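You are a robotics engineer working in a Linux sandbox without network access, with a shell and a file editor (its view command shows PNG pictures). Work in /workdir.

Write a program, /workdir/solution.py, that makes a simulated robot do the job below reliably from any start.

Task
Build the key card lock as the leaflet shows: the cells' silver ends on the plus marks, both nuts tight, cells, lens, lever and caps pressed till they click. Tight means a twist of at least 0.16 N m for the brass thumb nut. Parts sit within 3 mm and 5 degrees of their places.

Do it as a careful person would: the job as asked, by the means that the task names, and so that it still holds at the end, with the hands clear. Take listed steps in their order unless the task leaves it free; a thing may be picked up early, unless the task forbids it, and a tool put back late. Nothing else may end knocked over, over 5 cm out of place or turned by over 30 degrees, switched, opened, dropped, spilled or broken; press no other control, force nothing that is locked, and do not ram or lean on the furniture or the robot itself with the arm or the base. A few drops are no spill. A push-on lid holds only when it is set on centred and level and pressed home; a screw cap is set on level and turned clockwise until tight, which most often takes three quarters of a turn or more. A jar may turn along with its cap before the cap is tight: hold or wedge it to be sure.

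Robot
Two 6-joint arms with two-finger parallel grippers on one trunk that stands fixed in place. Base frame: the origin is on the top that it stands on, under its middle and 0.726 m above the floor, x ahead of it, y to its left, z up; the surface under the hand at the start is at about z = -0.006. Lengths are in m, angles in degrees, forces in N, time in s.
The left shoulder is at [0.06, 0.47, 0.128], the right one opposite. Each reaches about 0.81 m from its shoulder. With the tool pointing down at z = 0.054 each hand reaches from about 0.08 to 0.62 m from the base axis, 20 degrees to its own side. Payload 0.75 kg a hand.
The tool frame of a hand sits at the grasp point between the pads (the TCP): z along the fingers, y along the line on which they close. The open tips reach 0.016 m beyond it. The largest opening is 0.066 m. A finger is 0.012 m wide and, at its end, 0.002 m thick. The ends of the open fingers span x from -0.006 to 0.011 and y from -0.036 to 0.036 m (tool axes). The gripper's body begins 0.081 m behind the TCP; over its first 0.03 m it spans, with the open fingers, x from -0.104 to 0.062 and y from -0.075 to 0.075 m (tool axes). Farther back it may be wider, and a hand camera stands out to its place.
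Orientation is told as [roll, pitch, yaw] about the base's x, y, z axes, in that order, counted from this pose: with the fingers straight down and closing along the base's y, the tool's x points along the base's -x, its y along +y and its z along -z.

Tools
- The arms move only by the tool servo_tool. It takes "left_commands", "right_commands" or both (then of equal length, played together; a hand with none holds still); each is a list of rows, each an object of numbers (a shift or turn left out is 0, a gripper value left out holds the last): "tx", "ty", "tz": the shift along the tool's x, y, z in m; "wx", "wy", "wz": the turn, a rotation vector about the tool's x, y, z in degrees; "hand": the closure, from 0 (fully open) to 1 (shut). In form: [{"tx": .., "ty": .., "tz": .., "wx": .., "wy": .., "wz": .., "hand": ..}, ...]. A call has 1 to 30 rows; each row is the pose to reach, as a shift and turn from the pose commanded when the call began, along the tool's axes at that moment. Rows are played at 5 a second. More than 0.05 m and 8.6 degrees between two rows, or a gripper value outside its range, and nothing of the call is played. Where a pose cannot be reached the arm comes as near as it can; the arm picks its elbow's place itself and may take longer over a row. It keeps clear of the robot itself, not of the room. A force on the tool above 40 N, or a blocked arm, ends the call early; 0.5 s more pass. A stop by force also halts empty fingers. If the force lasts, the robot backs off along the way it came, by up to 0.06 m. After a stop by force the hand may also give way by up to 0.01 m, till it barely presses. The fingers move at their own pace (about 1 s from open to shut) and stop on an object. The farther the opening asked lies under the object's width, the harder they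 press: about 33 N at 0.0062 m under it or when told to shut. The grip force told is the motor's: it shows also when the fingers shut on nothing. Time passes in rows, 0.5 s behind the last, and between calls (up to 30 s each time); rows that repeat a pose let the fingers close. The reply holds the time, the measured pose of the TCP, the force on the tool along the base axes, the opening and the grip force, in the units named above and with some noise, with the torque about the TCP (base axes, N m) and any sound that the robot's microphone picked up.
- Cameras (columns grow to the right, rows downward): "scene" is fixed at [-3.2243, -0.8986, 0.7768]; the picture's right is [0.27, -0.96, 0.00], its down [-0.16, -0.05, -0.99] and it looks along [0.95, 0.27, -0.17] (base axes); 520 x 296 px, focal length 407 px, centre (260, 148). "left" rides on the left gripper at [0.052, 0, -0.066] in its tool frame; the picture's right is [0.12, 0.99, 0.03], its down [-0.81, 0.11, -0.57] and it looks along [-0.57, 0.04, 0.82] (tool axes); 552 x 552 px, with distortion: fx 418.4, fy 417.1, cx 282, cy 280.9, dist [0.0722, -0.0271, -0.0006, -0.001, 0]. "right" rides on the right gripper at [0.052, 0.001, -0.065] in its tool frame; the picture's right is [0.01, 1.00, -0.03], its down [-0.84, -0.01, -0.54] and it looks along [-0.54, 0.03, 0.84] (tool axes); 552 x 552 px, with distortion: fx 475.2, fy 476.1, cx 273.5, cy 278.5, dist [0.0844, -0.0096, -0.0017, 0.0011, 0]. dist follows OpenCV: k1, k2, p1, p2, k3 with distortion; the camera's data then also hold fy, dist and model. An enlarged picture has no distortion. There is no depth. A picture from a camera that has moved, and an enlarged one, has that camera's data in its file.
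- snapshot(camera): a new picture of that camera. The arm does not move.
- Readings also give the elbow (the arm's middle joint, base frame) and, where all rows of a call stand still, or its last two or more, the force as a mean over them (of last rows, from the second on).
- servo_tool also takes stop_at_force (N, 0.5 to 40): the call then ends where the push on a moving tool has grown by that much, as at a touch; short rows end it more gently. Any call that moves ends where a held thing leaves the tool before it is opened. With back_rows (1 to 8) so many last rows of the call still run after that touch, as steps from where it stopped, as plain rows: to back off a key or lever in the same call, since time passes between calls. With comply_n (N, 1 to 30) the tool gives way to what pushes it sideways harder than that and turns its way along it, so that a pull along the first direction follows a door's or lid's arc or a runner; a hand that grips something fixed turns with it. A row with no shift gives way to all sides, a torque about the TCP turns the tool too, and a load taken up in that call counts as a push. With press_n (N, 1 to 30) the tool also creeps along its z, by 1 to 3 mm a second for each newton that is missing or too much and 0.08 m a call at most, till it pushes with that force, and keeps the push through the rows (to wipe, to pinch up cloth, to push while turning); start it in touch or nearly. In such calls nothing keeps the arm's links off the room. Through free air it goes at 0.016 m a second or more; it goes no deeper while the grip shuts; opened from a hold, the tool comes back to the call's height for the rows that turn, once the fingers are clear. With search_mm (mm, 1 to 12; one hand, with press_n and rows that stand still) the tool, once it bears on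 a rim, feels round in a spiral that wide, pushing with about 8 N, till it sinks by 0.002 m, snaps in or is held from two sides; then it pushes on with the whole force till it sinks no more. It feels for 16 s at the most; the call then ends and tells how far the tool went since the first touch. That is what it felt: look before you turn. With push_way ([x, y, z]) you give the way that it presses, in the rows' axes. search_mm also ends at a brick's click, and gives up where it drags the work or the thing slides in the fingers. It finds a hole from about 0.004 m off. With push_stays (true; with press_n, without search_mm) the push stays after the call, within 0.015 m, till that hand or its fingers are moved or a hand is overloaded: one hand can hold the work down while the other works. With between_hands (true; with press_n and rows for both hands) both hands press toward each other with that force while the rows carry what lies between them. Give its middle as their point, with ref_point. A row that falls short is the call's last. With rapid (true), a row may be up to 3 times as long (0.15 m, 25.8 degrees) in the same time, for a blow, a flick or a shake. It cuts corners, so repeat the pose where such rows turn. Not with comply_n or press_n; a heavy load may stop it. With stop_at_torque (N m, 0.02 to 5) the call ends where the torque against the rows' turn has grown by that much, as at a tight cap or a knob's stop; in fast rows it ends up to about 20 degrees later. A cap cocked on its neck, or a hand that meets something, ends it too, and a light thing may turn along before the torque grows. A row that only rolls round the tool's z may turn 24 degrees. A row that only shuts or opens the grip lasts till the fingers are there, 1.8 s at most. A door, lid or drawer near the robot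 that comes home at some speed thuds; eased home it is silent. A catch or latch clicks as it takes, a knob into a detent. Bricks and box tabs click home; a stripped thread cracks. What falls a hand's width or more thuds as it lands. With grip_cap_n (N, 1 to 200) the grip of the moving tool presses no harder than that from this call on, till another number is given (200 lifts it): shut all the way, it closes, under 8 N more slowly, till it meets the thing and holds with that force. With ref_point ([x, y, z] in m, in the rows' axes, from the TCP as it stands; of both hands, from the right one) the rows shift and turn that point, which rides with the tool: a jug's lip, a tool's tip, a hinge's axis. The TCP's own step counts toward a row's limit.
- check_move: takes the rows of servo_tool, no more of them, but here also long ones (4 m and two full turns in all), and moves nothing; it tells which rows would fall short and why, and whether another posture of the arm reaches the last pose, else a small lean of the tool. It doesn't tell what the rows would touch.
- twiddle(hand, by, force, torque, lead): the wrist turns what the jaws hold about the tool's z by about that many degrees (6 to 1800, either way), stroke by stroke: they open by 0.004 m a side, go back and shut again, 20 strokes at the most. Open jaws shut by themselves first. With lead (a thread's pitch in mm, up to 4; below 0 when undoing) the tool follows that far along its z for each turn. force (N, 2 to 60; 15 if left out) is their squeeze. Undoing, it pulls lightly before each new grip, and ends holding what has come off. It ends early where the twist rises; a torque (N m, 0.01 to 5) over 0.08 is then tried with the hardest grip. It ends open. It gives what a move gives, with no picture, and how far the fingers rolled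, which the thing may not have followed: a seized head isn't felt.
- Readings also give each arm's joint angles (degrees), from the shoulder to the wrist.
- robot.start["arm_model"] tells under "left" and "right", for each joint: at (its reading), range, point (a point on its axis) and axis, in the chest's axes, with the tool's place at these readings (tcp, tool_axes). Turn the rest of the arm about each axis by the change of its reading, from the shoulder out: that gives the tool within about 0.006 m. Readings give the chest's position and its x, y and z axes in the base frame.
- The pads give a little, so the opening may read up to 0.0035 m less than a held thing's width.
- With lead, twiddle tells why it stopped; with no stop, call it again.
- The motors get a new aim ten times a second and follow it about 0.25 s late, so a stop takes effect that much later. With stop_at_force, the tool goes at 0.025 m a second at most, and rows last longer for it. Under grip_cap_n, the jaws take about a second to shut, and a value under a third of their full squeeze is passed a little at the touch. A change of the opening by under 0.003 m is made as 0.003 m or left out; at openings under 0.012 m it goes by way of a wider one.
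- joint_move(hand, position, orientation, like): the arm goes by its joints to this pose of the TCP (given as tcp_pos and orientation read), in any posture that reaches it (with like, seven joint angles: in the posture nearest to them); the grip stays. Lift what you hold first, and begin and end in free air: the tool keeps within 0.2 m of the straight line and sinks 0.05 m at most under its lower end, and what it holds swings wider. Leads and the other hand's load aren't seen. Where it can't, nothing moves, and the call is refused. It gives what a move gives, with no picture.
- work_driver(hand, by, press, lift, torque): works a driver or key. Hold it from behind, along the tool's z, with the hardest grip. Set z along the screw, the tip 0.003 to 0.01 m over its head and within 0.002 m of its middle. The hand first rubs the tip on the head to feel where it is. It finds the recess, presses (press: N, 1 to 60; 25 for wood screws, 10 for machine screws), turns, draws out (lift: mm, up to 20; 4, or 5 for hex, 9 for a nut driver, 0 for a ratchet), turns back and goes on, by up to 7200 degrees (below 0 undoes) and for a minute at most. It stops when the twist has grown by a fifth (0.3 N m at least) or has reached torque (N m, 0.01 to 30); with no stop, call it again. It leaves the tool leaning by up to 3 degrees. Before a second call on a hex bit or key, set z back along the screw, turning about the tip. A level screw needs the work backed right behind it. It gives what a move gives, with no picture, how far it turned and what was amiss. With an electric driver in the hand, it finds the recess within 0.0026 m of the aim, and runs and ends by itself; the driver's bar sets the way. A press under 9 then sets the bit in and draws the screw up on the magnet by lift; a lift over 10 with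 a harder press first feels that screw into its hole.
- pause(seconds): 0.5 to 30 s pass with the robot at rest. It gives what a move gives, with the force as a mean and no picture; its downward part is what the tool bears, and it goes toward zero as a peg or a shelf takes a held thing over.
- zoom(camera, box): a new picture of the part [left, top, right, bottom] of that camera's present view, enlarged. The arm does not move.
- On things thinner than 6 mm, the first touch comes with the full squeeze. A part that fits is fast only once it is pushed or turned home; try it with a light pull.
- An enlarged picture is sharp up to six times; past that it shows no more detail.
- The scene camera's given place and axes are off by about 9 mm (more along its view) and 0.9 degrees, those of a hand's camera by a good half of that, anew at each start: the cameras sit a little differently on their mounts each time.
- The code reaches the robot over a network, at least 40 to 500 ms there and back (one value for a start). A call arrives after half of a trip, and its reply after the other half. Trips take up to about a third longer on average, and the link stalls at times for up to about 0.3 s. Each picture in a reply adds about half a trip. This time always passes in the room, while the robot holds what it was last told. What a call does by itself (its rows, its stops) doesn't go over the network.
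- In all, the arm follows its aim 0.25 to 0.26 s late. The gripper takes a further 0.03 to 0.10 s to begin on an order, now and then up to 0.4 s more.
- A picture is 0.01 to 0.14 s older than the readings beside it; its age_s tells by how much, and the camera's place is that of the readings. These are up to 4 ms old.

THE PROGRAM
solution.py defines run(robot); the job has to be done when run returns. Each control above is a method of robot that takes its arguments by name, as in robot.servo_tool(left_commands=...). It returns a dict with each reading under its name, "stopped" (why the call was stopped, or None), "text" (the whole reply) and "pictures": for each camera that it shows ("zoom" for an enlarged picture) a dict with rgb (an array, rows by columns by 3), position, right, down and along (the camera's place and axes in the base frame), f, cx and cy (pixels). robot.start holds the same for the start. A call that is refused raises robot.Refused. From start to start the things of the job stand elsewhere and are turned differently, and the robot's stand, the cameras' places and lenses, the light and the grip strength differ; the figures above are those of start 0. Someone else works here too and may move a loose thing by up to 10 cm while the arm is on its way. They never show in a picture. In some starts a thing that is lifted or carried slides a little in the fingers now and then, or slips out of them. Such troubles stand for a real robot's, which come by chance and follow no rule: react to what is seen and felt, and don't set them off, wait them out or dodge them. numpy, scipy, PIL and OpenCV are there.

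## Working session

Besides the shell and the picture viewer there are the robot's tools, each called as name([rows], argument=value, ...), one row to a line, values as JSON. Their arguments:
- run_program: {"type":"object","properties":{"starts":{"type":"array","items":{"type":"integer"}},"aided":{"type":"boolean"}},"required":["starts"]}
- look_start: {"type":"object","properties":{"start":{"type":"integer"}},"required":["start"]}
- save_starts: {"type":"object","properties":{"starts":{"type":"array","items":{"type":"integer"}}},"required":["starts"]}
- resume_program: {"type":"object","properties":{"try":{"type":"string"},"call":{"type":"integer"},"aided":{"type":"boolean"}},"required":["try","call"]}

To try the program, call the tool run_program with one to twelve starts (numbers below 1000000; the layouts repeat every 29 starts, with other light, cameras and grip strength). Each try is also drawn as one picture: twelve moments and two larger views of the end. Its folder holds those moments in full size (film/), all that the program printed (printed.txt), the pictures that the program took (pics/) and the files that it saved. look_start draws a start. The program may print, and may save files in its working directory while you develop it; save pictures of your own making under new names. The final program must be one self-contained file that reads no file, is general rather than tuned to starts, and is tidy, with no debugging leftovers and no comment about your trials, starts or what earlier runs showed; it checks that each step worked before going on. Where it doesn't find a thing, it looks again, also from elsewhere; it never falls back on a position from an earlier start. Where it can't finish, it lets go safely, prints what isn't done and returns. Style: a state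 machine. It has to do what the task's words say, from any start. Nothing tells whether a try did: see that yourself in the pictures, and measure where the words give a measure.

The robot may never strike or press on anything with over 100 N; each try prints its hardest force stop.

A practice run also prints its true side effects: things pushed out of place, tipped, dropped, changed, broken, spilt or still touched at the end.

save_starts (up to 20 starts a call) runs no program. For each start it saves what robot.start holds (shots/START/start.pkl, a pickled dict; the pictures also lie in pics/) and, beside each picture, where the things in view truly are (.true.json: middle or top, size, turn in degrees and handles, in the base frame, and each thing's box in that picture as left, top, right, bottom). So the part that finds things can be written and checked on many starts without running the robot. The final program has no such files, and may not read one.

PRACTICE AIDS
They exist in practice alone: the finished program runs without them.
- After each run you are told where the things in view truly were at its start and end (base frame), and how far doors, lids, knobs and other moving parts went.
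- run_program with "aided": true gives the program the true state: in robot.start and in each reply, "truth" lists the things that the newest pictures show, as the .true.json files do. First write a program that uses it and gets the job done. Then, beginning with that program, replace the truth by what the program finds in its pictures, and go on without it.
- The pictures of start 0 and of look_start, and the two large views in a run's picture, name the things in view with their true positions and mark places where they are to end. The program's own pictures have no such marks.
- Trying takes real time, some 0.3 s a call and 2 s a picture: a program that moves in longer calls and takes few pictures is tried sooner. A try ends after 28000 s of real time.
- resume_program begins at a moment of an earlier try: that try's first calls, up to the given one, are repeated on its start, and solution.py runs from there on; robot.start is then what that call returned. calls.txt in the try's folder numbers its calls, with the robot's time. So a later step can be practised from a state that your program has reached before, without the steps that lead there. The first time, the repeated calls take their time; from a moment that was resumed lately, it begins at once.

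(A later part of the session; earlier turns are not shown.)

run_program(starts=[155,156,157,158,159,160,161,162,163,164])

```text
start 155: the program ran to its end; ended at 1593 s after 768 calls; force stops 0; side effects: none; picture: runs/049_start155/film.png
truly, at the start (base frame, m): circuit board middle [0.237, 0.338, 0.002], turned -134.0 degrees; reader coil middle [0.41, 0.388, 0.0], turned -1.0 degrees; lock motor middle [0.266, -0.375, 0.004], turned 28.0 degrees; lever hub middle [0.348, 0.345, 0.003], turned -143.0 degrees; spring ring middle [0.172, -0.341, 0.0], turned -96.0 degrees; square spindle middle [0.254, -0.254, 0.024], turned -16.0 degrees; key cylinder middle [0.171, -0.244, 0.005], turned -172.0 degrees; lock cover middle [0.462, 0.083, 0.011], turned 78.0 degrees; orange lock cell middle [0.423, 0.467, 0.001], turned -53.0 degrees; orange lock cell middle [0.304, 0.297, 0.001], turned 142.0 degrees; orange lock cell middle [0.528, 0.302, 0.001], turned 29.0 degrees; orange lock cell middle [0.448, -0.206, 0.001], turned 30.0 degrees; brass thumb nut middle [0.185, 0.075, 0.001], turned 120.0 degrees; brass thumb nut middle [0.182, -0.158, 0.001], turned 16.0 degrees; reader lens middle [0.352, -0.226, 0.001], turned 123.0 degrees; keyhole cap middle [0.372, 0.44, 0.0], turned -92.0 degrees
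truly, at the end (base frame, m): lock cover middle [0.32, 0.02, 0.039], turned -97.0 degrees; brass thumb nut middle [0.338, 0.169, 0.057], turned 37.0 degrees; brass thumb nut middle [0.301, -0.13, 0.057], turned 125.0 degrees; reader lens middle [0.32, 0.022, 0.057], turned -50.0 degrees; keyhole cap middle [0.306, -0.092, 0.056], turned 96.0 degrees; door lever middle [0.264, -0.049, 0.069], turned -98.0 degrees; lever cap middle [0.311, -0.056, 0.088], turned -112.0 degrees; wooden spindle holder middle [0.252, -0.255, 0.005], turned -92.0 degrees; carton of blank cards middle [0.456, -0.533, 0.026], turned -90.0 degrees; carton of spare cells middle [0.602, 0.525, 0.026], turned -76.0 degrees
The lock is built.

start 156: the program ran to its end; ended at 1920 s after 875 calls; force stops 0; side effects: none; picture: runs/049_start156/film.png
truly, at the start (base frame, m): circuit board middle [0.499, 0.476, -0.002], turned 0.0 degrees; reader coil middle [0.344, -0.162, -0.004], turned 95.0 degrees; lock motor middle [0.357, 0.366, 0.0], turned -67.0 degrees; lever hub middle [0.039, -0.095, 0.0], turned 46.0 degrees; spring ring middle [0.072, -0.267, -0.004], turned 40.0 degrees; lock cover middle [0.386, 0.151, 0.008], turned -96.0 degrees; orange lock cell middle [0.207, 0.477, -0.003], turned -158.0 degrees; orange lock cell middle [0.062, -0.341, -0.003], turned -175.0 degrees; orange lock cell middle [0.223, 0.567, -0.003], turned -134.0 degrees; orange lock cell middle [0.198, -0.369, -0.003], turned -168.0 degrees; brass thumb nut middle [0.592, 0.364, -0.002], turned 86.0 degrees; brass thumb nut middle [0.178, -0.183, -0.002], turned 83.0 degrees; reader lens middle [0.192, 0.088, -0.003], turned -108.0 degrees; keyhole cap middle [0.136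, 0.187, -0.003], turned -10.0 degrees; door lever middle [0.259, -0.237, 0.002], turned 175.0 degrees; lever cap middle [0.438, 0.467, -0.003], turned 43.0 degrees
truly, at the end (base frame, m): lock cover middle [0.267, 0.089, 0.038], turned -94.0 degrees; brass thumb nut middle [0.279, 0.251, 0.058], turned -24.0 degrees; brass thumb nut middle [0.257, -0.073, 0.058], turned 154.0 degrees; reader lens middle [0.267, 0.091, 0.057], turned -173.0 degrees; keyhole cap middle [0.259, -0.033, 0.057], turned 179.0 degrees; door lever middle [0.211, 0.01, 0.07], turned -94.0 degrees; lever cap middle [0.262, 0.007, 0.091], turned -7.0 degrees; carton of blank cards middle [0.496, -0.428, 0.019], turned -136.0 degrees; carton of spare cells middle [0.575, 0.583, 0.021], turned -134.0 degrees
inspect: the cell is not where it was
The lock is built.

start 157: the program ran to its end; ended at 1749 s after 830 calls; force stops 0; side effects: none; picture: runs/049_start157/film.png
truly, at the start (base frame, m): circuit board middle [0.471, 0.414, -0.001], turned -93.0 degrees; spring ring middle [0.454, -0.331, -0.003], turned 100.0 degrees; lock cover middle [0.41, 0.033, 0.008], turned -97.0 degrees; orange lock cell middle [0.36, 0.254, -0.002], turned 38.0 degrees; orange lock cell middle [0.318, 0.385, -0.002], turned -21.0 degrees; brass thumb nut middle [0.317, 0.514, -0.002], turned -173.0 degrees; reader lens middle [0.307, 0.345, -0.002], turned -73.0 degrees; door lever middle [0.417, -0.26, 0.003], turned 64.0 degrees; carton of blank cards middle [0.616, -0.387, 0.023], turned -47.0 degrees; wooden spindle holder middle [0.236, -0.135, 0.002], turned -75.0 degrees; carton of spare cells middle [0.447, 0.569, 0.019], turned -123.0 degrees; card lock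 leaflet middle [0.609, 0.09, 0.124], turned -82.0 degrees
truly, at the end (base frame, m): lock cover middle [0.28, 0.051, 0.037], turned -82.0 degrees; reader lens middle [0.28, 0.053, 0.055], turned -139.0 degrees; door lever middle [0.244, -0.034, 0.067], turned -81.0 degrees; carton of spare cells middle [0.447, 0.569, 0.019], turned -123.0 degrees; wooden spindle holder middle [0.235, -0.137, 0.002], turned -72.0 degrees; carton of blank cards middle [0.616, -0.387, 0.023], turned -47.0 degrees
The lock is built.

start 158: the program ran to its end; ended at 1775 s after 849 calls; force stops 0; side effects: none; picture: runs/049_start158/film.png
truly, at the start (base frame, m): circuit board middle [0.152, 0.128, -0.002], turned -6.0 degrees; reader coil middle [0.073, -0.262, -0.003], turned -135.0 degrees; lock motor middle [0.433, -0.35, 0.0], turned -40.0 degrees; lever hub middle [0.154, -0.21, 0.0], turned -34.0 degrees; spring ring middle [0.143, 0.033, -0.003], turned -6.0 degrees; key cylinder middle [0.403, 0.439, 0.002], turned -116.0 degrees; lock cover middle [0.392, 0.057, 0.008], turned 90.0 degrees; orange lock cell middle [0.224, -0.281, -0.002], turned -151.0 degrees; orange lock cell middle [0.495, 0.433, -0.002], turned -74.0 degrees; orange lock cell middle [0.218, 0.2, -0.002], turned 133.0 degrees; orange lock cell middle [0.499, 0.305, -0.002], turned 93.0 degrees; brass thumb nut middle [0.196, 0.493, -0.002], turned 15.0 degrees; brass thumb nut middle [0.123, -0.136, -0.002], turned 41.0 degrees; reader lens middle [0.347, -0.295, -0.002], turned 6.0 degrees; keyhole cap middle [0.36, 0.525, -0.003], turned 167.0 degrees; door lever middle [0.452, -0.266, 0.002], turned -14.0 degrees
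truly, at the end (base frame, m): lock cover middle [0.285, 0.096, 0.037], turned -97.0 degrees; brass thumb nut middle [0.266, -0.058, 0.055], turned -27.0 degrees; brass thumb nut middle [0.305, 0.248, 0.055], turned -34.0 degrees; reader lens middle [0.285, 0.098, 0.055], turned -77.0 degrees; keyhole cap middle [0.27, -0.019, 0.054], turned -142.0 degrees; door lever middle [0.227, 0.025, 0.067], turned -98.0 degrees; lever cap middle [0.275, 0.019, 0.087], turned -108.0 degrees; carton of blank cards middle [0.473, -0.477, 0.022], turned -94.0 degrees; wooden spindle holder middle [0.295, -0.204, 0.002], turned -114.0 degrees; carton of spare cells middle [0.573, 0.624, 0.019], turned -89.0 degrees
The lock is built.

start 159: the program ran to its end; ended at 1666 s after 792 calls; force stops 0; side effects: none; picture: runs/049_start159/film.png
truly, at the start (base frame, m): circuit board middle [0.29, 0.293, 0.001], turned 87.0 degrees; reader coil middle [0.222, 0.026, -0.001], turned -31.0 degrees; lock motor middle [0.2, 0.327, 0.003], turned -141.0 degrees; lever hub middle [0.465, -0.242, 0.002], turned 112.0 degrees; spring ring middle [0.241, 0.506, -0.001], turned 142.0 degrees; key cylinder middle [0.493, 0.36, 0.005], turned -77.0 degrees; lock cover middle [0.428, 0.059, 0.011], turned -93.0 degrees; orange lock cell middle [0.133, 0.252, 0.0], turned 75.0 degrees; orange lock cell middle [0.057, -0.122, 0.0], turned 91.0 degrees; orange lock cell middle [0.134, -0.353, 0.0], turned -146.0 degrees; orange lock cell middle [0.339, -0.379, 0.0], turned 9.0 degrees; brass thumb nut middle [0.221, -0.082, 0.0], turned 96.0 degrees; brass thumb nut middle [0.184, -0.212, 0.0], turned 78.0 degrees; reader lens middle [0.307, -0.493, 0.0],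 turned 170.0 degrees; keyhole cap middle [0.337, 0.414, -0.001], turned -37.0 degrees; door lever middle [0.566, -0.233, 0.005], turned -30.0 degrees
truly, at the end (base frame, m): lock cover middle [0.291, 0.005, 0.04], turned -83.0 degrees; brass thumb nut middle [0.271, 0.163, 0.059], turned 31.0 degrees; brass thumb nut middle [0.31, -0.155, 0.059], turned 28.0 degrees; reader lens middle [0.29, 0.006, 0.059], turned -49.0 degrees; keyhole cap middle [0.305, -0.115, 0.059], turned -166.0 degrees; door lever middle [0.251, -0.082, 0.072], turned -83.0 degrees; lever cap middle [0.3, -0.076, 0.092], turned -173.0 degrees; wooden spindle holder middle [0.29, -0.297, 0.004], turned -111.0 degrees; carton of spare cells middle [0.455, 0.597, 0.025], turned -80.0 degrees; carton of blank cards middle [0.593, -0.459, 0.021], turned -135.0 degrees
inspect: the cell needs another grip
The lock is built.

start 160: the program ran to its end; ended at 1632 s after 773 calls; force stops 0; side effects: none; picture: runs/049_start160/film.png
truly, at the start (base frame, m): circuit board middle [0.514, 0.337, 0.006], turned -139.0 degrees; lock motor middle [0.546, -0.281, 0.008], turned 17.0 degrees; square spindle middle [0.331, -0.216, 0.03], turned -64.0 degrees; lock cover middle [0.424, 0.116, 0.016], turned 87.0 degrees; reader lens middle [0.359, 0.42, 0.005], turned 49.0 degrees; door lever middle [0.409, -0.168, 0.018], turned -180.0 degrees; lever cap middle [0.398, -0.279, 0.004], turned -180.0 degrees; wooden spindle holder middle [0.331, -0.216, 0.009], turned -81.0 degrees; card lock leaflet middle [0.607, 0.051, 0.127], turned -88.0 degrees; carton of spare cells middle [0.497, 0.589, 0.03], turned -104.0 degrees
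truly, at the end (base frame, m): lock cover middle [0.284, 0.039, 0.047], turned -91.0 degrees; reader lens middle [0.284, 0.04, 0.066], turned -174.0 degrees; door lever middle [0.231, -0.044, 0.08], turned -92.0 degrees; carton of blank cards middle [0.446, -0.478, 0.026], turned -83.0 degrees; wooden spindle holder middle [0.331, -0.217, 0.009], turned -79.0 degrees; carton of spare cells middle [0.497, 0.589, 0.03], turned -104.0 degrees
inspect: the cell is not where it was
inspect: the cell needs another grip
inspect: the cell needs another grip
The lock is built.

start 161: the program ran to its end; ended at 1366 s after 803 calls; force stops 0; side effects: none; picture: runs/049_start161/film.png
truly, at the start (base frame, m): circuit board middle [0.431, -0.298, 0.004], turned 8.0 degrees; reader coil middle [0.322, -0.252, 0.002], turned -129.0 degrees; lock motor middle [0.136, -0.052, 0.006], turned 111.0 degrees; lever hub middle [0.03, 0.11, 0.006], turned 12.0 degrees; spring ring middle [0.154, -0.123, 0.002], turned 7.0 degrees; square spindle middle [0.391, -0.22, 0.026], turned 119.0 degrees; lock cover middle [0.38, 0.01, 0.013], turned -88.0 degrees; orange lock cell middle [0.348, 0.268, 0.004], turned 180.0 degrees; orange lock cell middle [0.455, -0.202, 0.004], turned -149.0 degrees; orange lock cell middle [0.246, 0.183, 0.004], turned -67.0 degrees; orange lock cell middle [0.328, -0.303, 0.004], turned 140.0 degrees; brass thumb nut middle [0.043, 0.248, 0.004], turned -164.0 degrees; brass thumb nut middle [0.371, -0.341, 0.004], turned 121.0 degrees; reader lens middle [0.268, 0.267, 0.003], turned -76.0 degrees; keyhole cap middle [0.073, 0.011, 0.003], turned -132.0 degrees; door lever middle [0.529, -0.318, 0.008], turned -48.0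 degrees
truly, at the end (base frame, m): lock cover middle [0.262, -0.045, 0.042], turned -79.0 degrees; brass thumb nut middle [0.29, -0.195, 0.06], turned 91.0 degrees; brass thumb nut middle [0.234, 0.103, 0.06], turned 140.0 degrees; reader lens middle [0.262, -0.044, 0.059], turned 23.0 degrees; keyhole cap middle [0.283, -0.157, 0.059], turned -166.0 degrees; door lever middle [0.23, -0.13, 0.071], turned -79.0 degrees; lever cap middle [0.276, -0.121, 0.091], turned -85.0 degrees; carton of spare cells middle [0.465, 0.51, 0.026], turned -78.0 degrees; wooden spindle holder middle [0.391, -0.22, 0.007], turned -64.0 degrees; carton of blank cards middle [0.527, -0.502, 0.027], turned -59.0 degrees
inspect: the coil is not where it was
tighten: the right arm stopped: stopped in row 8 (right hand): the held thing left the tool; the commanded pose is now the measured one
The lock is built.

start 162: the program ran to its end; ended at 1555 s after 753 calls; force stops 0; side effects: none; picture: runs/049_start162/film.png
truly, at the start (base frame, m): circuit board middle [0.404, 0.275, 0.001], turned 50.0 degrees; reader coil middle [0.66, -0.301, -0.001], turned 138.0 degrees; lock motor middle [0.189, 0.452, 0.003], turned 37.0 degrees; lever hub middle [0.295, -0.334, 0.003], turned 163.0 degrees; spring ring middle [0.184, 0.182, -0.001], turned 56.0 degrees; square spindle middle [0.505, -0.253, 0.024], turned -7.0 degrees; lock cover middle [0.424, -0.013, 0.011], turned -80.0 degrees; orange lock cell middle [0.376, -0.335, 0.001], turned -1.0 degrees; orange lock cell middle [0.337, 0.293, 0.001], turned -71.0 degrees; orange lock cell middle [0.48, 0.175, 0.001], turned -81.0 degrees; orange lock cell middle [0.139, 0.265, 0.001], turned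 -85.0 degrees; brass thumb nut middle [0.097, 0.106, 0.001], turned 162.0 degrees; brass thumb nut middle [0.414, -0.27, 0.001], turned 59.0 degrees; reader lens middle [0.448, 0.33, 0.0], turned 157.0 degrees; keyhole cap middle [0.587, -0.212, 0.0], turned 168.0 degrees; door lever middle [0.414, -0.532, 0.005], turned -119.0 degrees
truly, at the end (base frame, m): lock cover middle [0.308, -0.025, 0.04], turned -83.0 degrees; brass thumb nut middle [0.29, 0.132, 0.059], turned 119.0 degrees; brass thumb nut middle [0.327, -0.181, 0.059], turned -49.0 degrees; reader lens middle [0.308, -0.023, 0.059], turned -49.0 degrees; keyhole cap middle [0.322, -0.143, 0.058], turned 158.0 degrees; door lever middle [0.269, -0.111, 0.071], turned -82.0 degrees; lever cap middle [0.318, -0.104, 0.091], turned 66.0 degrees; carton of spare cells middle [0.422, 0.548, 0.023], turned -67.0 degrees; wooden spindle holder middle [0.504, -0.253, 0.005], turned -83.0 degrees; carton of blank cards middle [0.632, -0.491, 0.026], turned -59.0 degrees
The lock is built.

start 163: the program ran to its end; ended at 1686 s after 786 calls; force stops 0; side effects: none; picture: runs/049_start163/film.png
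truly, at the start (base frame, m): circuit board middle [0.451, 0.264, 0.007], turned -156.0 degrees; reader coil middle [0.237, -0.397, 0.005], turned -154.0 degrees; lock motor middle [0.507, 0.369, 0.009], turned -59.0 degrees; lever hub middle [0.13, 0.291, 0.008], turned -168.0 degrees; spring ring middle [0.199, -0.034, 0.005], turned -113.0 degrees; square spindle middle [0.222, -0.325, 0.029], turned -23.0 degrees; key cylinder middle [0.232, -0.096, 0.011], turned 168.0 degrees; lock cover middle [0.373, -0.018, 0.016], turned -84.0 degrees; orange lock cell middle [0.067, 0.229, 0.006], turned 161.0 degrees; orange lock cell middle [0.098, 0.063, 0.006], turned 171.0 degrees; orange lock cell middle [0.155, -0.384, 0.006], turned -179.0 degrees; orange lock cell middle [0.521, -0.344, 0.006], turned -37.0 degrees; brass thumb nut middle [0.286, 0.243, 0.007], turned -30.0 degrees; brass thumb nut middle [0.354, -0.447, 0.007], turned 110.0 degrees; reader lens middle [0.279, 0.331, 0.006], turned -10.0 degrees; keyhole cap middle [0.346, -0.343, 0.006], turned 15.0 degrees
truly, at the end (base frame, m): lock cover middle [0.285, -0.052, 0.045], turned -88.0 degrees; brass thumb nut middle [0.281, 0.105, 0.064], turned 105.0 degrees; brass thumb nut middle [0.29, -0.206, 0.064], turned -80.0 degrees; reader lens middle [0.285, -0.05, 0.064], turned -82.0 degrees; keyhole cap middle [0.289, -0.169, 0.063], turned 47.0 degrees; door lever middle [0.239, -0.132, 0.076], turned -89.0 degrees; lever cap middle [0.288, -0.131, 0.096], turned 93.0 degrees; wooden spindle holder middle [0.222, -0.326, 0.01], turned -127.0 degrees; carton of spare cells middle [0.564, 0.481, 0.031], turned -104.0 degrees; carton of blank cards middle [0.579, -0.517, 0.028], turned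 -118.0 degrees
inspect: the motor is not where it was
The lock is built.

start 164: the simulator could not run this start; take another
```

View /workdir/runs/049_start161/film.png

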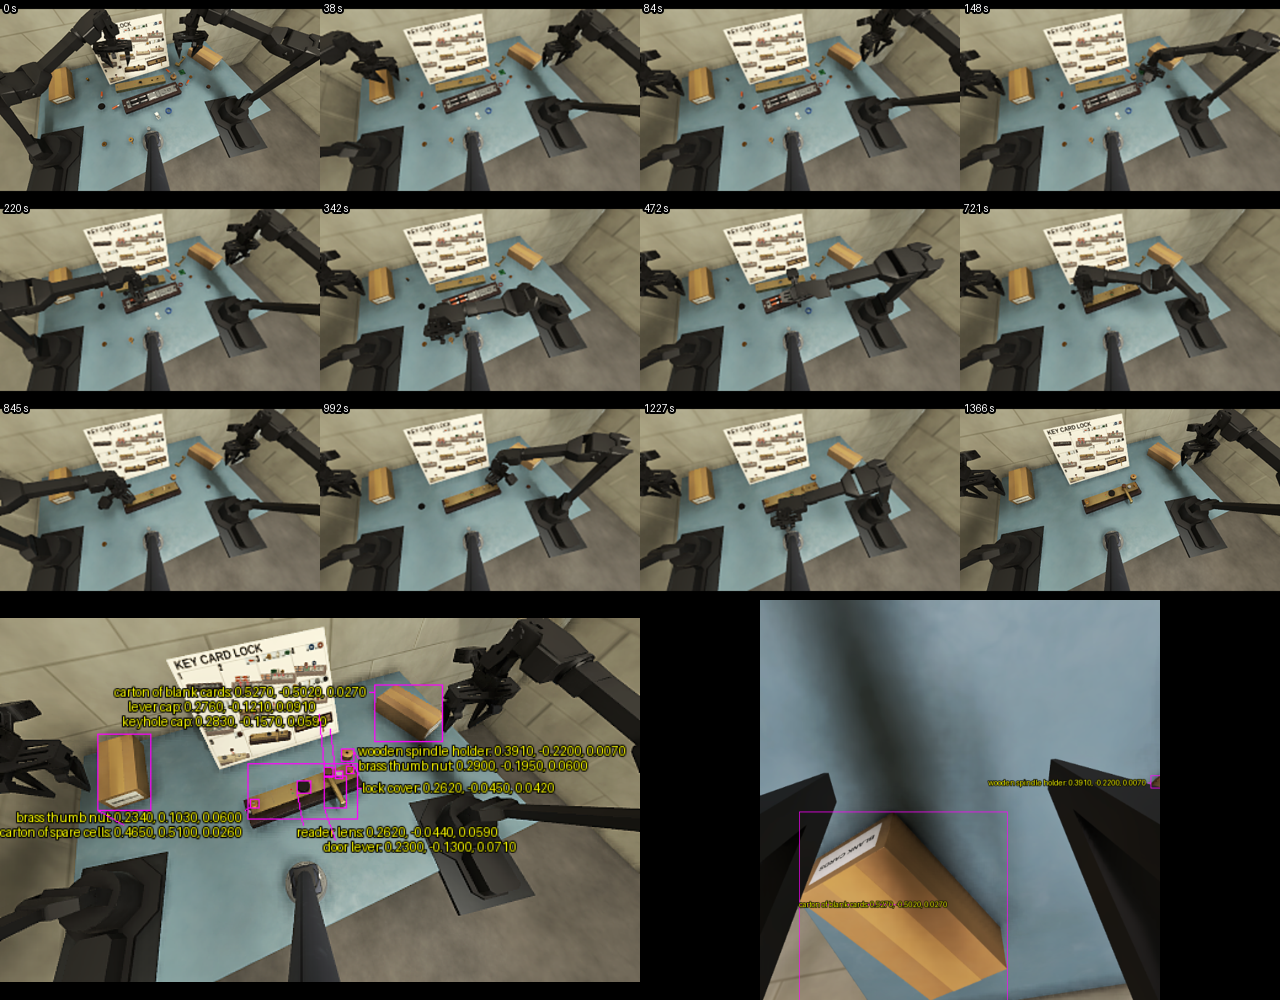

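```bash
cd /workdir/runs/049_start161; ls . film | head -40; ls pics | wc -l; grep -n "left the tool" calls.txt | cut -c1-300; grep -n "stop_at_torque" calls.txt | cut -c1-260
```

```text
.:
calls.txt
film
film.png
pics
printed.txt
solution.py

film:
00_0s.png
01_38s.png
02_84s.png
03_148s.png
04_220s.png
05_342s.png
06_472s.png
07_721s.png
08_845s.png
09_992s.png
10_1227s.png
11_1366s.png
384
```

```bash
cd /workdir/runs/049_start161; awk '{print}' calls.txt | sed -n 560,660p | cut -c1-150 | awk 'NR%1==0' | head -12; cat printed.txt
```

```text
560 932.6 s snapshot
561 934.7 s servo_tool
562 936.1 s servo_tool
563 937.4 s servo_tool
564 938.6 s servo_tool
565 939.9 s servo_tool
566 941.5 s servo_tool
567 944.1 s joint_move
568 945.5 s servo_tool
569 945.5 s snapshot
570 947.7 s servo_tool
571 950.3 s servo_tool
inspect: the coil is not where it was
tighten: the right arm stopped: stopped in row 8 (right hand): the held thing left the tool; the commanded pose is now the measured one
The lock is built.
```

run_program(starts=[165,166,167,168,169,170,171,172,173,174,175])

```text
start 165: the program ran to its end; ended at 2330 s after 891 calls; force stops 0; side effects: none; picture: runs/050_start165/film.png
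truly, at the start (base frame, m): circuit board middle [0.047, 0.262, 0.007], turned 21.0 degrees; reader coil middle [0.408, -0.395, 0.005], turned 78.0 degrees; lock motor middle [0.389, 0.347, 0.009], turned -142.0 degrees; lever hub middle [0.279, 0.243, 0.008], turned 2.0 degrees; spring ring middle [0.376, 0.234, 0.005], turned -147.0 degrees; lock cover middle [0.459, -0.041, 0.017], turned -82.0 degrees; orange lock cell middle [0.224, -0.395, 0.006], turned 98.0 degrees; orange lock cell middle [0.103, 0.034, 0.006], turned -32.0 degrees; orange lock cell middle [0.384, -0.299, 0.006], turned 26.0 degrees; orange lock cell middle [0.401, -0.507, 0.006], turned 35.0 degrees; brass thumb nut middle [0.193, 0.253, 0.006], turned 116.0 degrees; brass thumb nut middle [0.196, -0.148, 0.006], turned 23.0 degrees; reader lens middle [0.47, -0.352, 0.006], turned -159.0 degrees; keyhole cap middle [0.159, -0.027, 0.005], turned 57.0 degrees; door lever middle [0.068, -0.245, 0.011], turned -179.0 degrees; lever cap middle [0.291, -0.384, 0.005], turned -57.0 degrees
truly, at the end (base frame, m): lock cover middle [0.306, -0.028, 0.047], turned -82.0 degrees; brass thumb nut middle [0.283, 0.134, 0.066], turned -178.0 degrees; brass thumb nut middle [0.331, -0.189, 0.066], turned -71.0 degrees; reader lens middle [0.306, -0.027, 0.066], turned 34.0 degrees; keyhole cap middle [0.325, -0.15, 0.066], turned -11.0 degrees; door lever middle [0.269, -0.119, 0.079], turned -80.0 degrees; lever cap middle [0.319, -0.11, 0.1], turned 54.0 degrees; wooden spindle holder middle [0.309, -0.289, 0.01], turned -79.0 degrees; carton of spare cells middle [0.521, 0.518, 0.028], turned -120.0 degrees; carton of blank cards middle [0.59, -0.462, 0.029], turned -128.0 degrees
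carry: the left arm stopped: stopped in row 12 (left hand): the held thing left the tool; the commanded pose is now the measured one
carry: the left arm stopped: stopped in row 7 (left hand): the held thing left the tool; the commanded pose is now the measured one
inspect: the spring ring is not where it was
The lock is built.

start 166: the program ran to its end; ended at 1632 s after 789 calls; force stops 0; side effects: none; picture: runs/050_start166/film.png
truly, at the start (base frame, m): lock motor middle [0.373, 0.444, 0.007], turned 52.0 degrees; lever hub middle [0.384, 0.331, 0.007], turned -54.0 degrees; spring ring middle [0.289, -0.217, 0.003], turned 43.0 degrees; lock cover middle [0.377, 0.026, 0.015], turned -102.0 degrees; orange lock cell middle [0.305, 0.406, 0.005], turned -172.0 degrees; orange lock cell middle [0.495, 0.274, 0.005], turned 10.0 degrees; door lever middle [0.386, -0.279, 0.009], turned -92.0 degrees; card lock leaflet middle [0.526, 0.006, 0.125], turned -103.0 degrees; carton of spare cells middle [0.629, 0.505, 0.027], turned -59.0 degrees
truly, at the end (base frame, m): lock cover middle [0.247, 0.054, 0.045], turned -101.0 degrees; reader lens middle [0.248, 0.055, 0.064], turned -47.0 degrees; door lever middle [0.183, -0.017, 0.076], turned -100.0 degrees; carton of blank cards middle [0.356, -0.48, 0.026], turned -58.0 degrees; carton of spare cells middle [0.629, 0.505, 0.027], turned -59.0 degrees
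pick: the right arm stopped: out of reach
The lock is built.

start 167: the simulator could not run this start; take another

start 168: the simulator could not run this start; take another

start 169: the program ran to its end; ended at 2021 s after 928 calls; force stops 0; side effects: none; picture: runs/050_start169/film.png
truly, at the start (base frame, m): circuit board middle [0.223, -0.421, 0.004], turned 124.0 degrees; reader coil middle [0.198, -0.512, 0.002], turned 75.0 degrees; lock motor middle [0.416, 0.238, 0.006], turned 107.0 degrees; lever hub middle [0.136, -0.031, 0.005], turned 31.0 degrees; spring ring middle [0.193, 0.382, 0.002], turned 31.0 degrees; square spindle middle [0.366, -0.288, 0.026], turned -54.0 degrees; lock cover middle [0.35, -0.042, 0.013], turned -90.0 degrees; orange lock cell middle [0.152, -0.137, 0.003], turned 125.0 degrees; orange lock cell middle [0.12, 0.183, 0.003], turned 60.0 degrees; orange lock cell middle [0.323, 0.285, 0.003], turned 149.0 degrees; orange lock cell middle [-0.036, -0.251, 0.003], turned -116.0 degrees; brass thumb nut middle [0.573, -0.366, 0.003], turned 64.0 degrees; brass thumb nut middle [0.144, -0.328, 0.003], turned -41.0 degrees; reader lens middle [0.26, 0.237, 0.003], turned -174.0 degrees; keyhole cap middle [0.388, -0.516, 0.002], turned -144.0 degrees; door lever middle [0.358, -0.437, 0.008], turned -5.0 degrees
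truly, at the end (base frame, m): lock cover middle [0.246, -0.104, 0.042], turned -87.0 degrees; brass thumb nut middle [0.256, -0.257, 0.06], turned 27.0 degrees; brass thumb nut middle [0.238, 0.051, 0.06], turned -88.0 degrees; reader lens middle [0.246, -0.103, 0.06], turned 9.0 degrees; keyhole cap middle [0.253, -0.22, 0.06], turned 40.0 degrees; door lever middle [0.203, -0.187, 0.072], turned -85.0 degrees; lever cap middle [0.251, -0.182, 0.092], turned 22.0 degrees; wooden spindle holder middle [0.366, -0.288, 0.007], turned -68.0 degrees; carton of spare cells middle [0.482, 0.431, 0.028], turned -51.0 degrees; carton of blank cards middle [0.5, -0.566, 0.026], turned -63.0 degrees
push: the spindle does not enter its seat
pick: the right arm stopped: stopped in row 6 (right hand): the held thing left the tool; the commanded pose is now the measured one
The lock is built.

start 170: the program did not end by itself; ended at 115 s after 94 calls; force stops 0; side effects: none; picture: runs/050_start170/film.png
truly, at the start (base frame, m): circuit board middle [0.522, -0.385, 0.005], turned 7.0 degrees; reader coil middle [0.046, -0.345, 0.003], turned 72.0 degrees; lock motor middle [0.133, 0.335, 0.007], turned -100.0 degrees; lever hub middle [0.395, -0.453, 0.006], turned 26.0 degrees; spring ring middle [0.376, -0.377, 0.003], turned 130.0 degrees; square spindle middle [0.346, -0.277, 0.028], turned 113.0 degrees; key cylinder middle [0.153, -0.303, 0.009], turned 132.0 degrees; lock cover middle [0.325, -0.014, 0.015], turned -90.0 degrees; orange lock cell middle [0.393, 0.135, 0.004], turned -149.0 degrees; orange lock cell middle [0.372, 0.201, 0.004], turned -143.0 degrees; orange lock cell middle [0.401, 0.07, 0.004], turned -145.0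 degrees; orange lock cell middle [0.18, -0.37, 0.004], turned 106.0 degrees; brass thumb nut middle [0.256, 0.353, 0.005], turned 76.0 degrees; brass thumb nut middle [0.313, -0.366, 0.005], turned 1.0 degrees; reader lens middle [0.092, 0.013, 0.004], turned -97.0 degrees; keyhole cap middle [0.105, 0.097, 0.004], turned 159.0 degrees
truly, at the end (base frame, m): circuit board middle [0.522, -0.385, 0.005], turned 7.0 degrees; reader coil middle [0.046, -0.345, 0.003], turned 72.0 degrees; lock motor middle [0.133, 0.335, 0.007], turned -100.0 degrees; lever hub middle [0.395, -0.453, 0.006], turned 26.0 degrees; spring ring middle [0.376, -0.377, 0.003], turned 130.0 degrees; square spindle middle [0.346, -0.277, 0.028], turned 113.0 degrees; key cylinder middle [0.153, -0.303, 0.009], turned 132.0 degrees; lock cover middle [0.325, -0.014, 0.015], turned -90.0 degrees; orange lock cell middle [0.393, 0.135, 0.004], turned -149.0 degrees; orange lock cell middle [0.372, 0.201, 0.004], turned -143.0 degrees; orange lock cell middle [0.401, 0.07, 0.004], turned -145.0 degrees; orange lock cell middle [0.18, -0.37, 0.004], turned 106.0 degrees; brass thumb nut middle [0.256, 0.353, 0.005], turned 76.0 degrees; brass thumb nut middle [0.313, -0.366, 0.005], turned 1.0 degrees; reader lens middle [0.092, 0.013, 0.004], turned -97.0 degrees; keyhole cap middle [0.105, 0.097, 0.004], turned 159.0 degrees

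start 171: the simulator could not run this start; take another

start 172: the program ran to its end; ended at 1716 s after 818 calls; force stops 0; side effects: none; picture: runs/050_start172/film.png
truly, at the start (base frame, m): circuit board middle [0.317, 0.41, 0.005], turned 18.0 degrees; reader coil middle [0.303, -0.228, 0.003], turned 89.0 degrees; lock motor middle [0.444, 0.435, 0.007], turned 150.0 degrees; lever hub middle [0.168, 0.301, 0.007], turned 157.0 degrees; spring ring middle [0.172, 0.377, 0.003], turned 173.0 degrees; key cylinder middle [0.134, -0.172, 0.009], turned -112.0 degrees; lock cover middle [0.402, 0.084, 0.015], turned -93.0 degrees; orange lock cell middle [0.549, 0.503, 0.005], turned 38.0 degrees; orange lock cell middle [0.446, 0.337, 0.005], turned -72.0 degrees; orange lock cell middle [0.35, 0.497, 0.005], turned 173.0 degrees; orange lock cell middle [0.512, -0.332, 0.005], turned -60.0 degrees; brass thumb nut middle [0.157, 0.008, 0.005], turned 145.0 degrees; brass thumb nut middle [0.166, -0.051, 0.005], turned -35.0 degrees; reader lens middle [0.124, -0.333, 0.004], turned -167.0 degrees; keyhole cap middle [0.203, 0.469, 0.004], turned -176.0 degrees; door lever middle [0.423, -0.23, 0.009], turned 33.0 degrees
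truly, at the end (base frame, m): lock cover middle [0.285, 0.102, 0.043], turned -97.0 degrees; brass thumb nut middle [0.268, -0.051, 0.062], turned -178.0 degrees; brass thumb nut middle [0.303, 0.256, 0.062], turned -134.0 degrees; reader lens middle [0.285, 0.104, 0.062], turned -9.0 degrees; keyhole cap middle [0.272, -0.013, 0.061], turned 45.0 degrees; door lever middle [0.228, 0.028, 0.074], turned -94.0 degrees; lever cap middle [0.276, 0.025, 0.094], turned -139.0 degrees; carton of blank cards middle [0.524, -0.442, 0.029], turned -83.0 degrees; wooden spindle holder middle [0.264, -0.156, 0.009], turned -92.0 degrees
inspect: the hub needs another grip
The lock is built.

start 173: the simulator could not run this start; take another

start 174: the simulator could not run this start; take another

start 175: the simulator could not run this start; take another
```

```bash
df -h /workdir /tmp /dev/shm; free -m; du -sh /workdir/runs; cat /sys/fs/cgroup/memory.events /sys/fs/cgroup/memory.max /sys/fs/cgroup/memory.peak 2>/dev/null; ls /workdir/runs | tail -24; cat /workdir/runs/050_start170/printed.txt; tail -5 /workdir/runs/050_start170/calls.txt; ps aux --sort=-rss | head -8 | cut -c1-200
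```

```text
Filesystem      Size  Used Avail Use% Mounted on
/dev/vda        252G   20G   62G  25% /
/dev/vda        252G   20G   62G  25% /
tmpfs           3.9G     0  3.9G   0% /dev/shm
               total        used        free      shared  buff/cache   available
Mem:            3984         368        3564          13         290        3615
Swap:              0           0           0
18G	/workdir/runs
047_start153
047_start154
048_start147
049_start155
049_start156
049_start157
049_start158
049_start159
049_start160
049_start161
049_start162
049_start163
049_start164
050_start165
050_start166
050_start167
050_start168
050_start169
050_start170
050_start171
050_start172
050_start173
050_start174
050_start175
90 110.7 s snapshot
91 112.9 s joint_move
92 113.0 s snapshot
93 114.9 s joint_move
94 115.0 s snapshot
USER       PID %CPU %MEM    VSZ   RSS TTY      STAT START   TIME COMMAND
root         1  0.5  0.3  67704 15432 ?        S<Ll Jan04   6:11 /process_api --firecracker-init --addr 0.0.0.0:2024 --max-ws-buffer-size 32768 --block-local-connections --log-vsock-port 5002 --contro
agent     4912  0.0  0.1   7112  4228 ?        R    05:23   0:00 ps aux --sort=-rss
agent     4914  0.0  0.0   7696  3404 ?        S    05:23   0:00 cut -c1-200
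agent      449  0.0  0.0   6180  3388 ?        Ss   Jan04   0:01 bash /dev/fd/3
agent     4900  0.0  0.0   6180  3380 ?        S    05:23   0:00 bash /dev/fd/3
agent     4913  0.0  0.0   7696  3192 ?        S    05:23   0:00 head -8
```

```bash
cd /workdir; cat src/30_view.py
```

```text
# ---------------------------------------------------------------- pictures

@dataclass
class Fit:
    """A shape's pose in the camera's frame, how sharply the picture fixes it, and the share of edges found."""
    T: np.ndarray
    information: np.ndarray
    score: float
    count: int


class View:
    """One picture of a hand camera, and the fitting of shapes to its edges."""

    DIRECTIONS = 8

    def __init__(self, picture):
        self.rgb = np.asarray(picture["rgb"], np.uint8)
        self.height, self.width = self.rgb.shape[:2]
        self.focal = np.array([picture["f"], picture.get("fy", picture["f"])])
        self.centre = np.array([picture["cx"], picture["cy"]]) - 0.5
        self.dist = np.array(picture.get("dist", np.zeros(5)), float)
        self.blocked = np.zeros((self.height, self.width), np.uint8)
        self.log = cv2.GaussianBlur(np.log(self.rgb.astype(np.float32) + 25), (0, 0), 0.8)
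        gx, gy = (cv2.Scharr(self.log, cv2.CV_32F, *order, scale=1 / 32) for order in ((1, 0), (0, 1)))
        self.tensor = np.dstack([np.einsum("ijk,ijk->ij", a, b) for a, b in ((gx, gx), (gx, gy), (gy, gy))])
        self.faint = max(0.012, 2.0 * float(np.sqrt(np.median(self.tensor[::4, ::4, ::2].sum(2)))))
        self._responses = {}

    def project(self, points):
        x, y = (points[..., k] / np.maximum(points[..., 2], 1.0) for k in (0, 1))
        k1, k2, p1, p2, _ = self.dist
        r2 = np.minimum(x * x + y * y, 1.5)
        gain = 1 + r2 * (k1 + k2 * r2)
        return np.stack([x * gain + 2 * p1 * x * y + p2 * (r2 + 2 * x * x),
                         y * gain + 2 * p2 * x * y + p1 * (r2 + 2 * y * y)], -1) * self.focal + self.centre

    def rays(self, pixels):
        pixels = np.asarray(pixels, float)
        rays = np.concatenate([(pixels - self.centre) / self.focal, np.ones(pixels.shape[:-1] + (1,))], -1)
        for _ in range(4):
            rays[..., :2] += (pixels - self.project(rays)) / self.focal
        return rays

    def shows(self, points, margin=4):
        """Which points, given in the camera's frame, are in the picture and not behind a finger."""
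        u, v = np.moveaxis(self.project(points), -1, 0)
        inside = ((points[..., 2] > 20) & (u > margin) & (v > margin)
                  & (u < self.width - 1 - margin) & (v < self.height - 1 - margin))
        inside[inside] = self.blocked[v[inside].astype(int), u[inside].astype(int)] == 0
        return inside

    def edges(self, shape, T, screens=()):
        """The indices and places of the shape's visible edge points; screens are (shape, pose) pairs in the way."""
        eye = inv(T)[:3, 3]
        points = shape.outline(eye)
        end_on = np.abs(np.sum(unit(points - eye) * shape.tangents, 1)) > 0.96
        index = np.flatnonzero(self.shows(apply(T, points)) & ~end_on)
        index = index[~shape.hides(points[index], eye)]
        for screen, at in screens:
            back = inv(at)
            index = index[~screen.hides(apply(back @ T, points[index]), back[:3, 3], grow=1.0)]
        return index, points[index]

    def normals(self, T, points, tangents):
        pixels = self.project(apply(T, points))
        along = unit(self.project(apply(T, points + 0.1 * tangents)) - pixels)
        return pixels, np.c_[-along[:, 1], along[:, 0]]

    def peaks(self, pixels, normals, reach):
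        """Offsets and strengths of the edges that cross each normal within reach pixels."""
        offsets = np.arange(-reach - 1, reach + 1.1, 0.5 if reach < 6 else 1.0, dtype=np.float32)
        at = (pixels[:, None] + normals[:, None] * offsets[:, None]).astype(np.float32)
        xx, xy, yy = np.moveaxis(cv2.remap(self.tensor, at, None, cv2.INTER_CUBIC), -1, 0)
        nx, ny = normals[:, :1].astype(np.float32), normals[:, 1:].astype(np.float32)
        across = np.maximum(xx * nx * nx + 2 * xy * nx * ny + yy * ny * ny, 1e-12)
        aligned = np.clip(across / np.maximum(xx + yy, 1e-12), 0, 1)[:, 1:-1]
        g = np.sqrt(across)
        before, here, after = g[:, :-2], g[:, 1:-1], g[:, 2:]
        free = cv2.remap(self.blocked, at, None, cv2.INTER_NEAREST)[:, 1:-1] == 0
        peak = (here > before) & (here >= after) & (here > 0.6 * self.faint) & free
        strength = peak * aligned ** 4 * here ** 2 / (here ** 2 + (1.5 * self.faint) ** 2)
        fine = 0.5 * (before - after) / np.minimum(before - 2 * here + after, -1e-9) * peak
        where = offsets[1:-1] + fine * (offsets[1] - offsets[0])
        best = np.argsort(-strength, 1)[:, :4]
        return np.take_along_axis(where, best, 1), np.take_along_axis(strength, best, 1)

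    def jacobian(self, T, points, normals):
        """How a shift and turn of the shape in its own frame moves each edge along its normal."""
        p = apply(T, points)
        n = normals * self.focal / p[:, 2:]
        pull = np.c_[n, -np.sum(n * p[:, :2], 1) / p[:, 2]] @ T[:3, :3]
        return np.c_[pull, np.cross(points, pull)]

    def fit(self, shape, T, sigma, reach=10, screens=(), prior=None):
        """Refines the pose T. It is held to the prior pose with deviations sigma in the shape's own frame."""
        prior = T if prior is None else prior
        stiffness = np.diag(sigma ** -2.0) if sigma.ndim == 1 else np.linalg.inv(sigma)
        for radius in [r for r in (24, 16, 10, 6) if r <= reach] + [4, 3]:
            if radius > 3:
                index, points = self.edges(shape, T, screens)
            if len(index) < 12:
                return Fit(T, np.zeros((6, 6)), 0.0, 0)
            pixels, normals = self.normals(T, points, shape.tangents[index])
            where, strength = self.peaks(pixels, normals, radius)
            J = self.jacobian(T, points, normals)
            off, move = twist_of(inv(prior) @ T), np.zeros(6)
            for width in np.geomspace(radius / 2, max(radius / 6, 0.7), 5):
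                vote = strength * np.exp(-0.5 * ((where - (J @ move)[:, None]) / width) ** 2)
                total = vote.sum(1)
                target = (vote * where).sum(1) / (total + 1e-9)
                weight = total / (total + 0.3) / (1 + width) ** 2
                information = (J.T * weight) @ J
                move = np.linalg.solve(information + stiffness, J.T @ (weight * target) - stiffness @ off)
            T = T @ step(move)
        found = (strength * np.exp(-0.5 * (where - (J @ move)[:, None]) ** 2)).max(1)
        shown, expected = (np.linalg.det((normals.T * w) @ normals + 3 * np.mean(w) * np.eye(2)) for w in (found, 1))
        return Fit(T, information, float(np.sqrt(max(shown, 0) / expected)), len(index))

    def responses(self, cell):
        """Per edge direction, a coarse map of where such edges are, less what is common round about."""
        if cell not in self._responses:
            xx, xy, yy = np.moveaxis(cv2.resize(self.tensor, None, fx=0.5, fy=0.5, interpolation=cv2.INTER_AREA), -1, 0)
            free = self.blocked[:2 * len(xx):2, :2 * xx.shape[1]:2] == 0
            maps = []
            for a in np.arange(self.DIRECTIONS) * np.pi / self.DIRECTIONS:
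                c, s = float(np.cos(a)), float(np.sin(a))
                across = xx * (c * c) + xy * (2 * c * s) + yy * (s * s)
                aligned = np.square(np.square(across / (xx + yy + 1e-12)))
                response = free * np.square(aligned) * across / (across + (2 * self.faint) ** 2)
                k = cell // 2
                response = cv2.GaussianBlur(cv2.dilate(response, np.ones((k, k)))[k // 2::k, k // 2::k], (0, 0), 0.6)
                maps.append(response - 0.7 * cv2.blur(response, (9, 9)))
            self._responses[cell] = np.array(maps)
        return self._responses[cell]

    def matches(self, shape, poses, span, cell, screens=(), most=160):
        """Per pose, a map of how well the shape matches when it is slid over the picture by up to span cells."""
        maps = np.pad(self.responses(cell), ((0, 0), (span, span + 1), (span, span + 1)))
        windows = np.lib.stride_tricks.sliding_window_view(maps, (2 * span + 1,) * 2, (1, 2))
        for T in poses:
            index, points = self.edges(shape, T, screens)
            if len(index) < 12:
                yield 0 * windows[0, 0, 0]
                continue
            some = np.linspace(0, len(index) - 1, min(most, len(index))).astype(int)
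            pixels, normals = self.normals(T, points[some], shape.tangents[index[some]])
            direction = np.round(np.arctan2(normals[:, 1], normals[:, 0]) / np.pi * self.DIRECTIONS).astype(int)
            u, v = ((pixels + 0.5) // cell).astype(int).T
            yield windows[direction % self.DIRECTIONS, v, u].mean(0) * len(index) ** 0.25

    def search(self, shape, poses, reach, cell=4, keep=3, screens=(), most=160):
        """Slides the shape over the picture from each pose; returns the best (score, pose, pixel shift) triples."""
        span, found = int(reach / cell) + 1, []
        for T, score in zip(poses, self.matches(shape, poses, span, cell, screens, most)):
            rows, columns = np.nonzero((score == cv2.dilate(score, np.ones((3, 3)))) & (score != 0))
            for k in np.argsort(-score[rows, columns])[:keep]:
                found.append((float(score[rows[k], columns[k]]), T, cell * (np.array([columns[k], rows[k]]) - span)))
        return sorted(found, key=first, reverse=True)[:keep]

    def corners(self, free, blur):
        """A map, as coarse as the mask free, of where edges of all directions lie within blur of its cells."""
        energy = self.tensor[..., :1] + self.tensor[..., 2:]
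        sharp = cv2.resize(self.tensor * energy / (energy ** 2 + (3 * self.faint) ** 4), free.shape[::-1],
                           interpolation=cv2.INTER_AREA) * free[..., None]
        xx, xy, yy = np.moveaxis(cv2.GaussianBlur(sharp, (0, 0), blur), -1, 0)
        return blur * (xx + yy - np.hypot(xx - yy, 2 * xy))

    def slid(self, T, offset, anchor=(0, 0, 0), normal=Z):
        """The pose T moved in its own plane, so that the anchor point moves by offset pixels."""
        point, normal = apply(T, anchor), T[:3, :3] @ normal
        ray = self.rays(self.project(point) + offset)
        return shift(*(ray * (point @ normal) / (ray @ normal) - point)) @ T

    def swung(self, T, offset):
        """The pose T as it would be with the camera turned so that the picture moves by offset pixels."""
        return turn(np.array([-offset[1], offset[0], 0]) / self.focal[0] / 1.1) @ T

    # From here on, poses and points are given in the base frame.

    def local(self, screens):
        return [(shape, inv(self.camera) @ T) for shape, T in screens]

    def sees(self, points, screens=(), grow=0.0):
        seen = self.shows(apply(inv(self.camera), points))
        for shape, T in screens:
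            back = inv(T)
            seen[seen] = ~shape.hides(apply(back, points[seen]), apply(back, self.camera[:3, 3]), grow)
        return seen

    def pixels(self, points):
        return self.project(apply(inv(self.camera), points))

    def sample(self, image, points):
        """The values at the points of an image that covers the picture."""
        size = np.array(image.shape[1::-1])
        u, v = np.clip((self.pixels(points) + 0.5) * size / (self.width, self.height), 0, size - 1).astype(int).T
        return image[v, u]

    def colours(self, points):
        """Red over green, blue over green and brightness at the points, as logarithms."""
        r, g, b = self.sample(self.log, points).T
        return np.c_[r - g, b - g, (r + g + b) / 3]

    def agreement(self, shape, T):
        """The share of the shape's edges that the picture shows at about this pose."""
        T = inv(self.camera) @ T
        index, points = self.edges(shape, T)
        if len(index) < 12:
            return 0.0
        where, strength = self.peaks(*self.normals(T, points, shape.tangents[index]), 3)
        return float((strength * np.exp(-0.2 * where ** 2)).max(1).mean())

    def find(self, shape, poses, reach, sigma, screens=(), cell=4, keep=3):
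        """Scores and poses, best first, of a shape within reach pixels of one of the poses, and at their height."""
        screens, found = self.local(screens), [(0.0, poses[0])]
        starts = inv(self.camera) @ np.array(poses)
        for _, T, offset in self.search(shape, starts, reach, cell, keep, screens, 45 * cell):
            T = self.slid(T, offset, normal=(self.camera @ T)[2, :3])
            there = self.camera @ T
            fit = self.fit(shape, T, leeway(there, level(there), sigma), 16 if cell > 4 else 2200 / T[2, 3], screens)
            found.append((fit.score, self.camera @ fit.T))
        return sorted(found, key=first, reverse=True)[:keep]

    def track(self, shape, T, frame, sigma, screens=(), reach=0):
        """Refines a pose whose deviations are known in a frame, also trying places within reach pixels."""
        covariance, screens, prior = leeway(T, frame, sigma), self.local(screens), inv(self.camera) @ T
        starts = [prior]
        if reach:
            depth = apply(prior, shape.middle)[2]
            starts += [shift(*offset / self.focal * depth) @ prior
                       for _, _, offset in self.search(shape, [prior], reach, 4, 2, screens)]
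        fit = max((self.fit(shape, start, covariance, 10, screens, prior) for start in starts), key=rating)
        T = self.camera @ fit.T
        return fit.score, T @ turn(Z * (self.slot_angle(T, shape.slot) or 0)) if shape.slot else T

    def slot_angle(self, T, height):
        """The angle from the y axis of the pose T to a dark slot at this height, or None if none is plain to see."""
        face = lattice(height * Z, (6, 6, 0), 0.125)
        bright = self.colours(apply(T, face))[:, 2].reshape(97, 97)
        depth = cv2.morphologyEx(bright, cv2.MORPH_BLACKHAT, np.ones((25, 25))).ravel()
        depth *= norm(face[:, :2], axis=1) < 6
        dark = face[depth >= 0.5 * depth.max()]
        if len(dark) < 100 or not self.sees(apply(T, dark)).all():
            return None
        (narrow, long), axes = np.linalg.eigh(np.cov(dark[:, :2].T))
        return wrap(np.arctan2(axes[1, 0], axes[0, 0]), np.pi) if narrow < 0.5 and 3.5 < long < 8 else None
```

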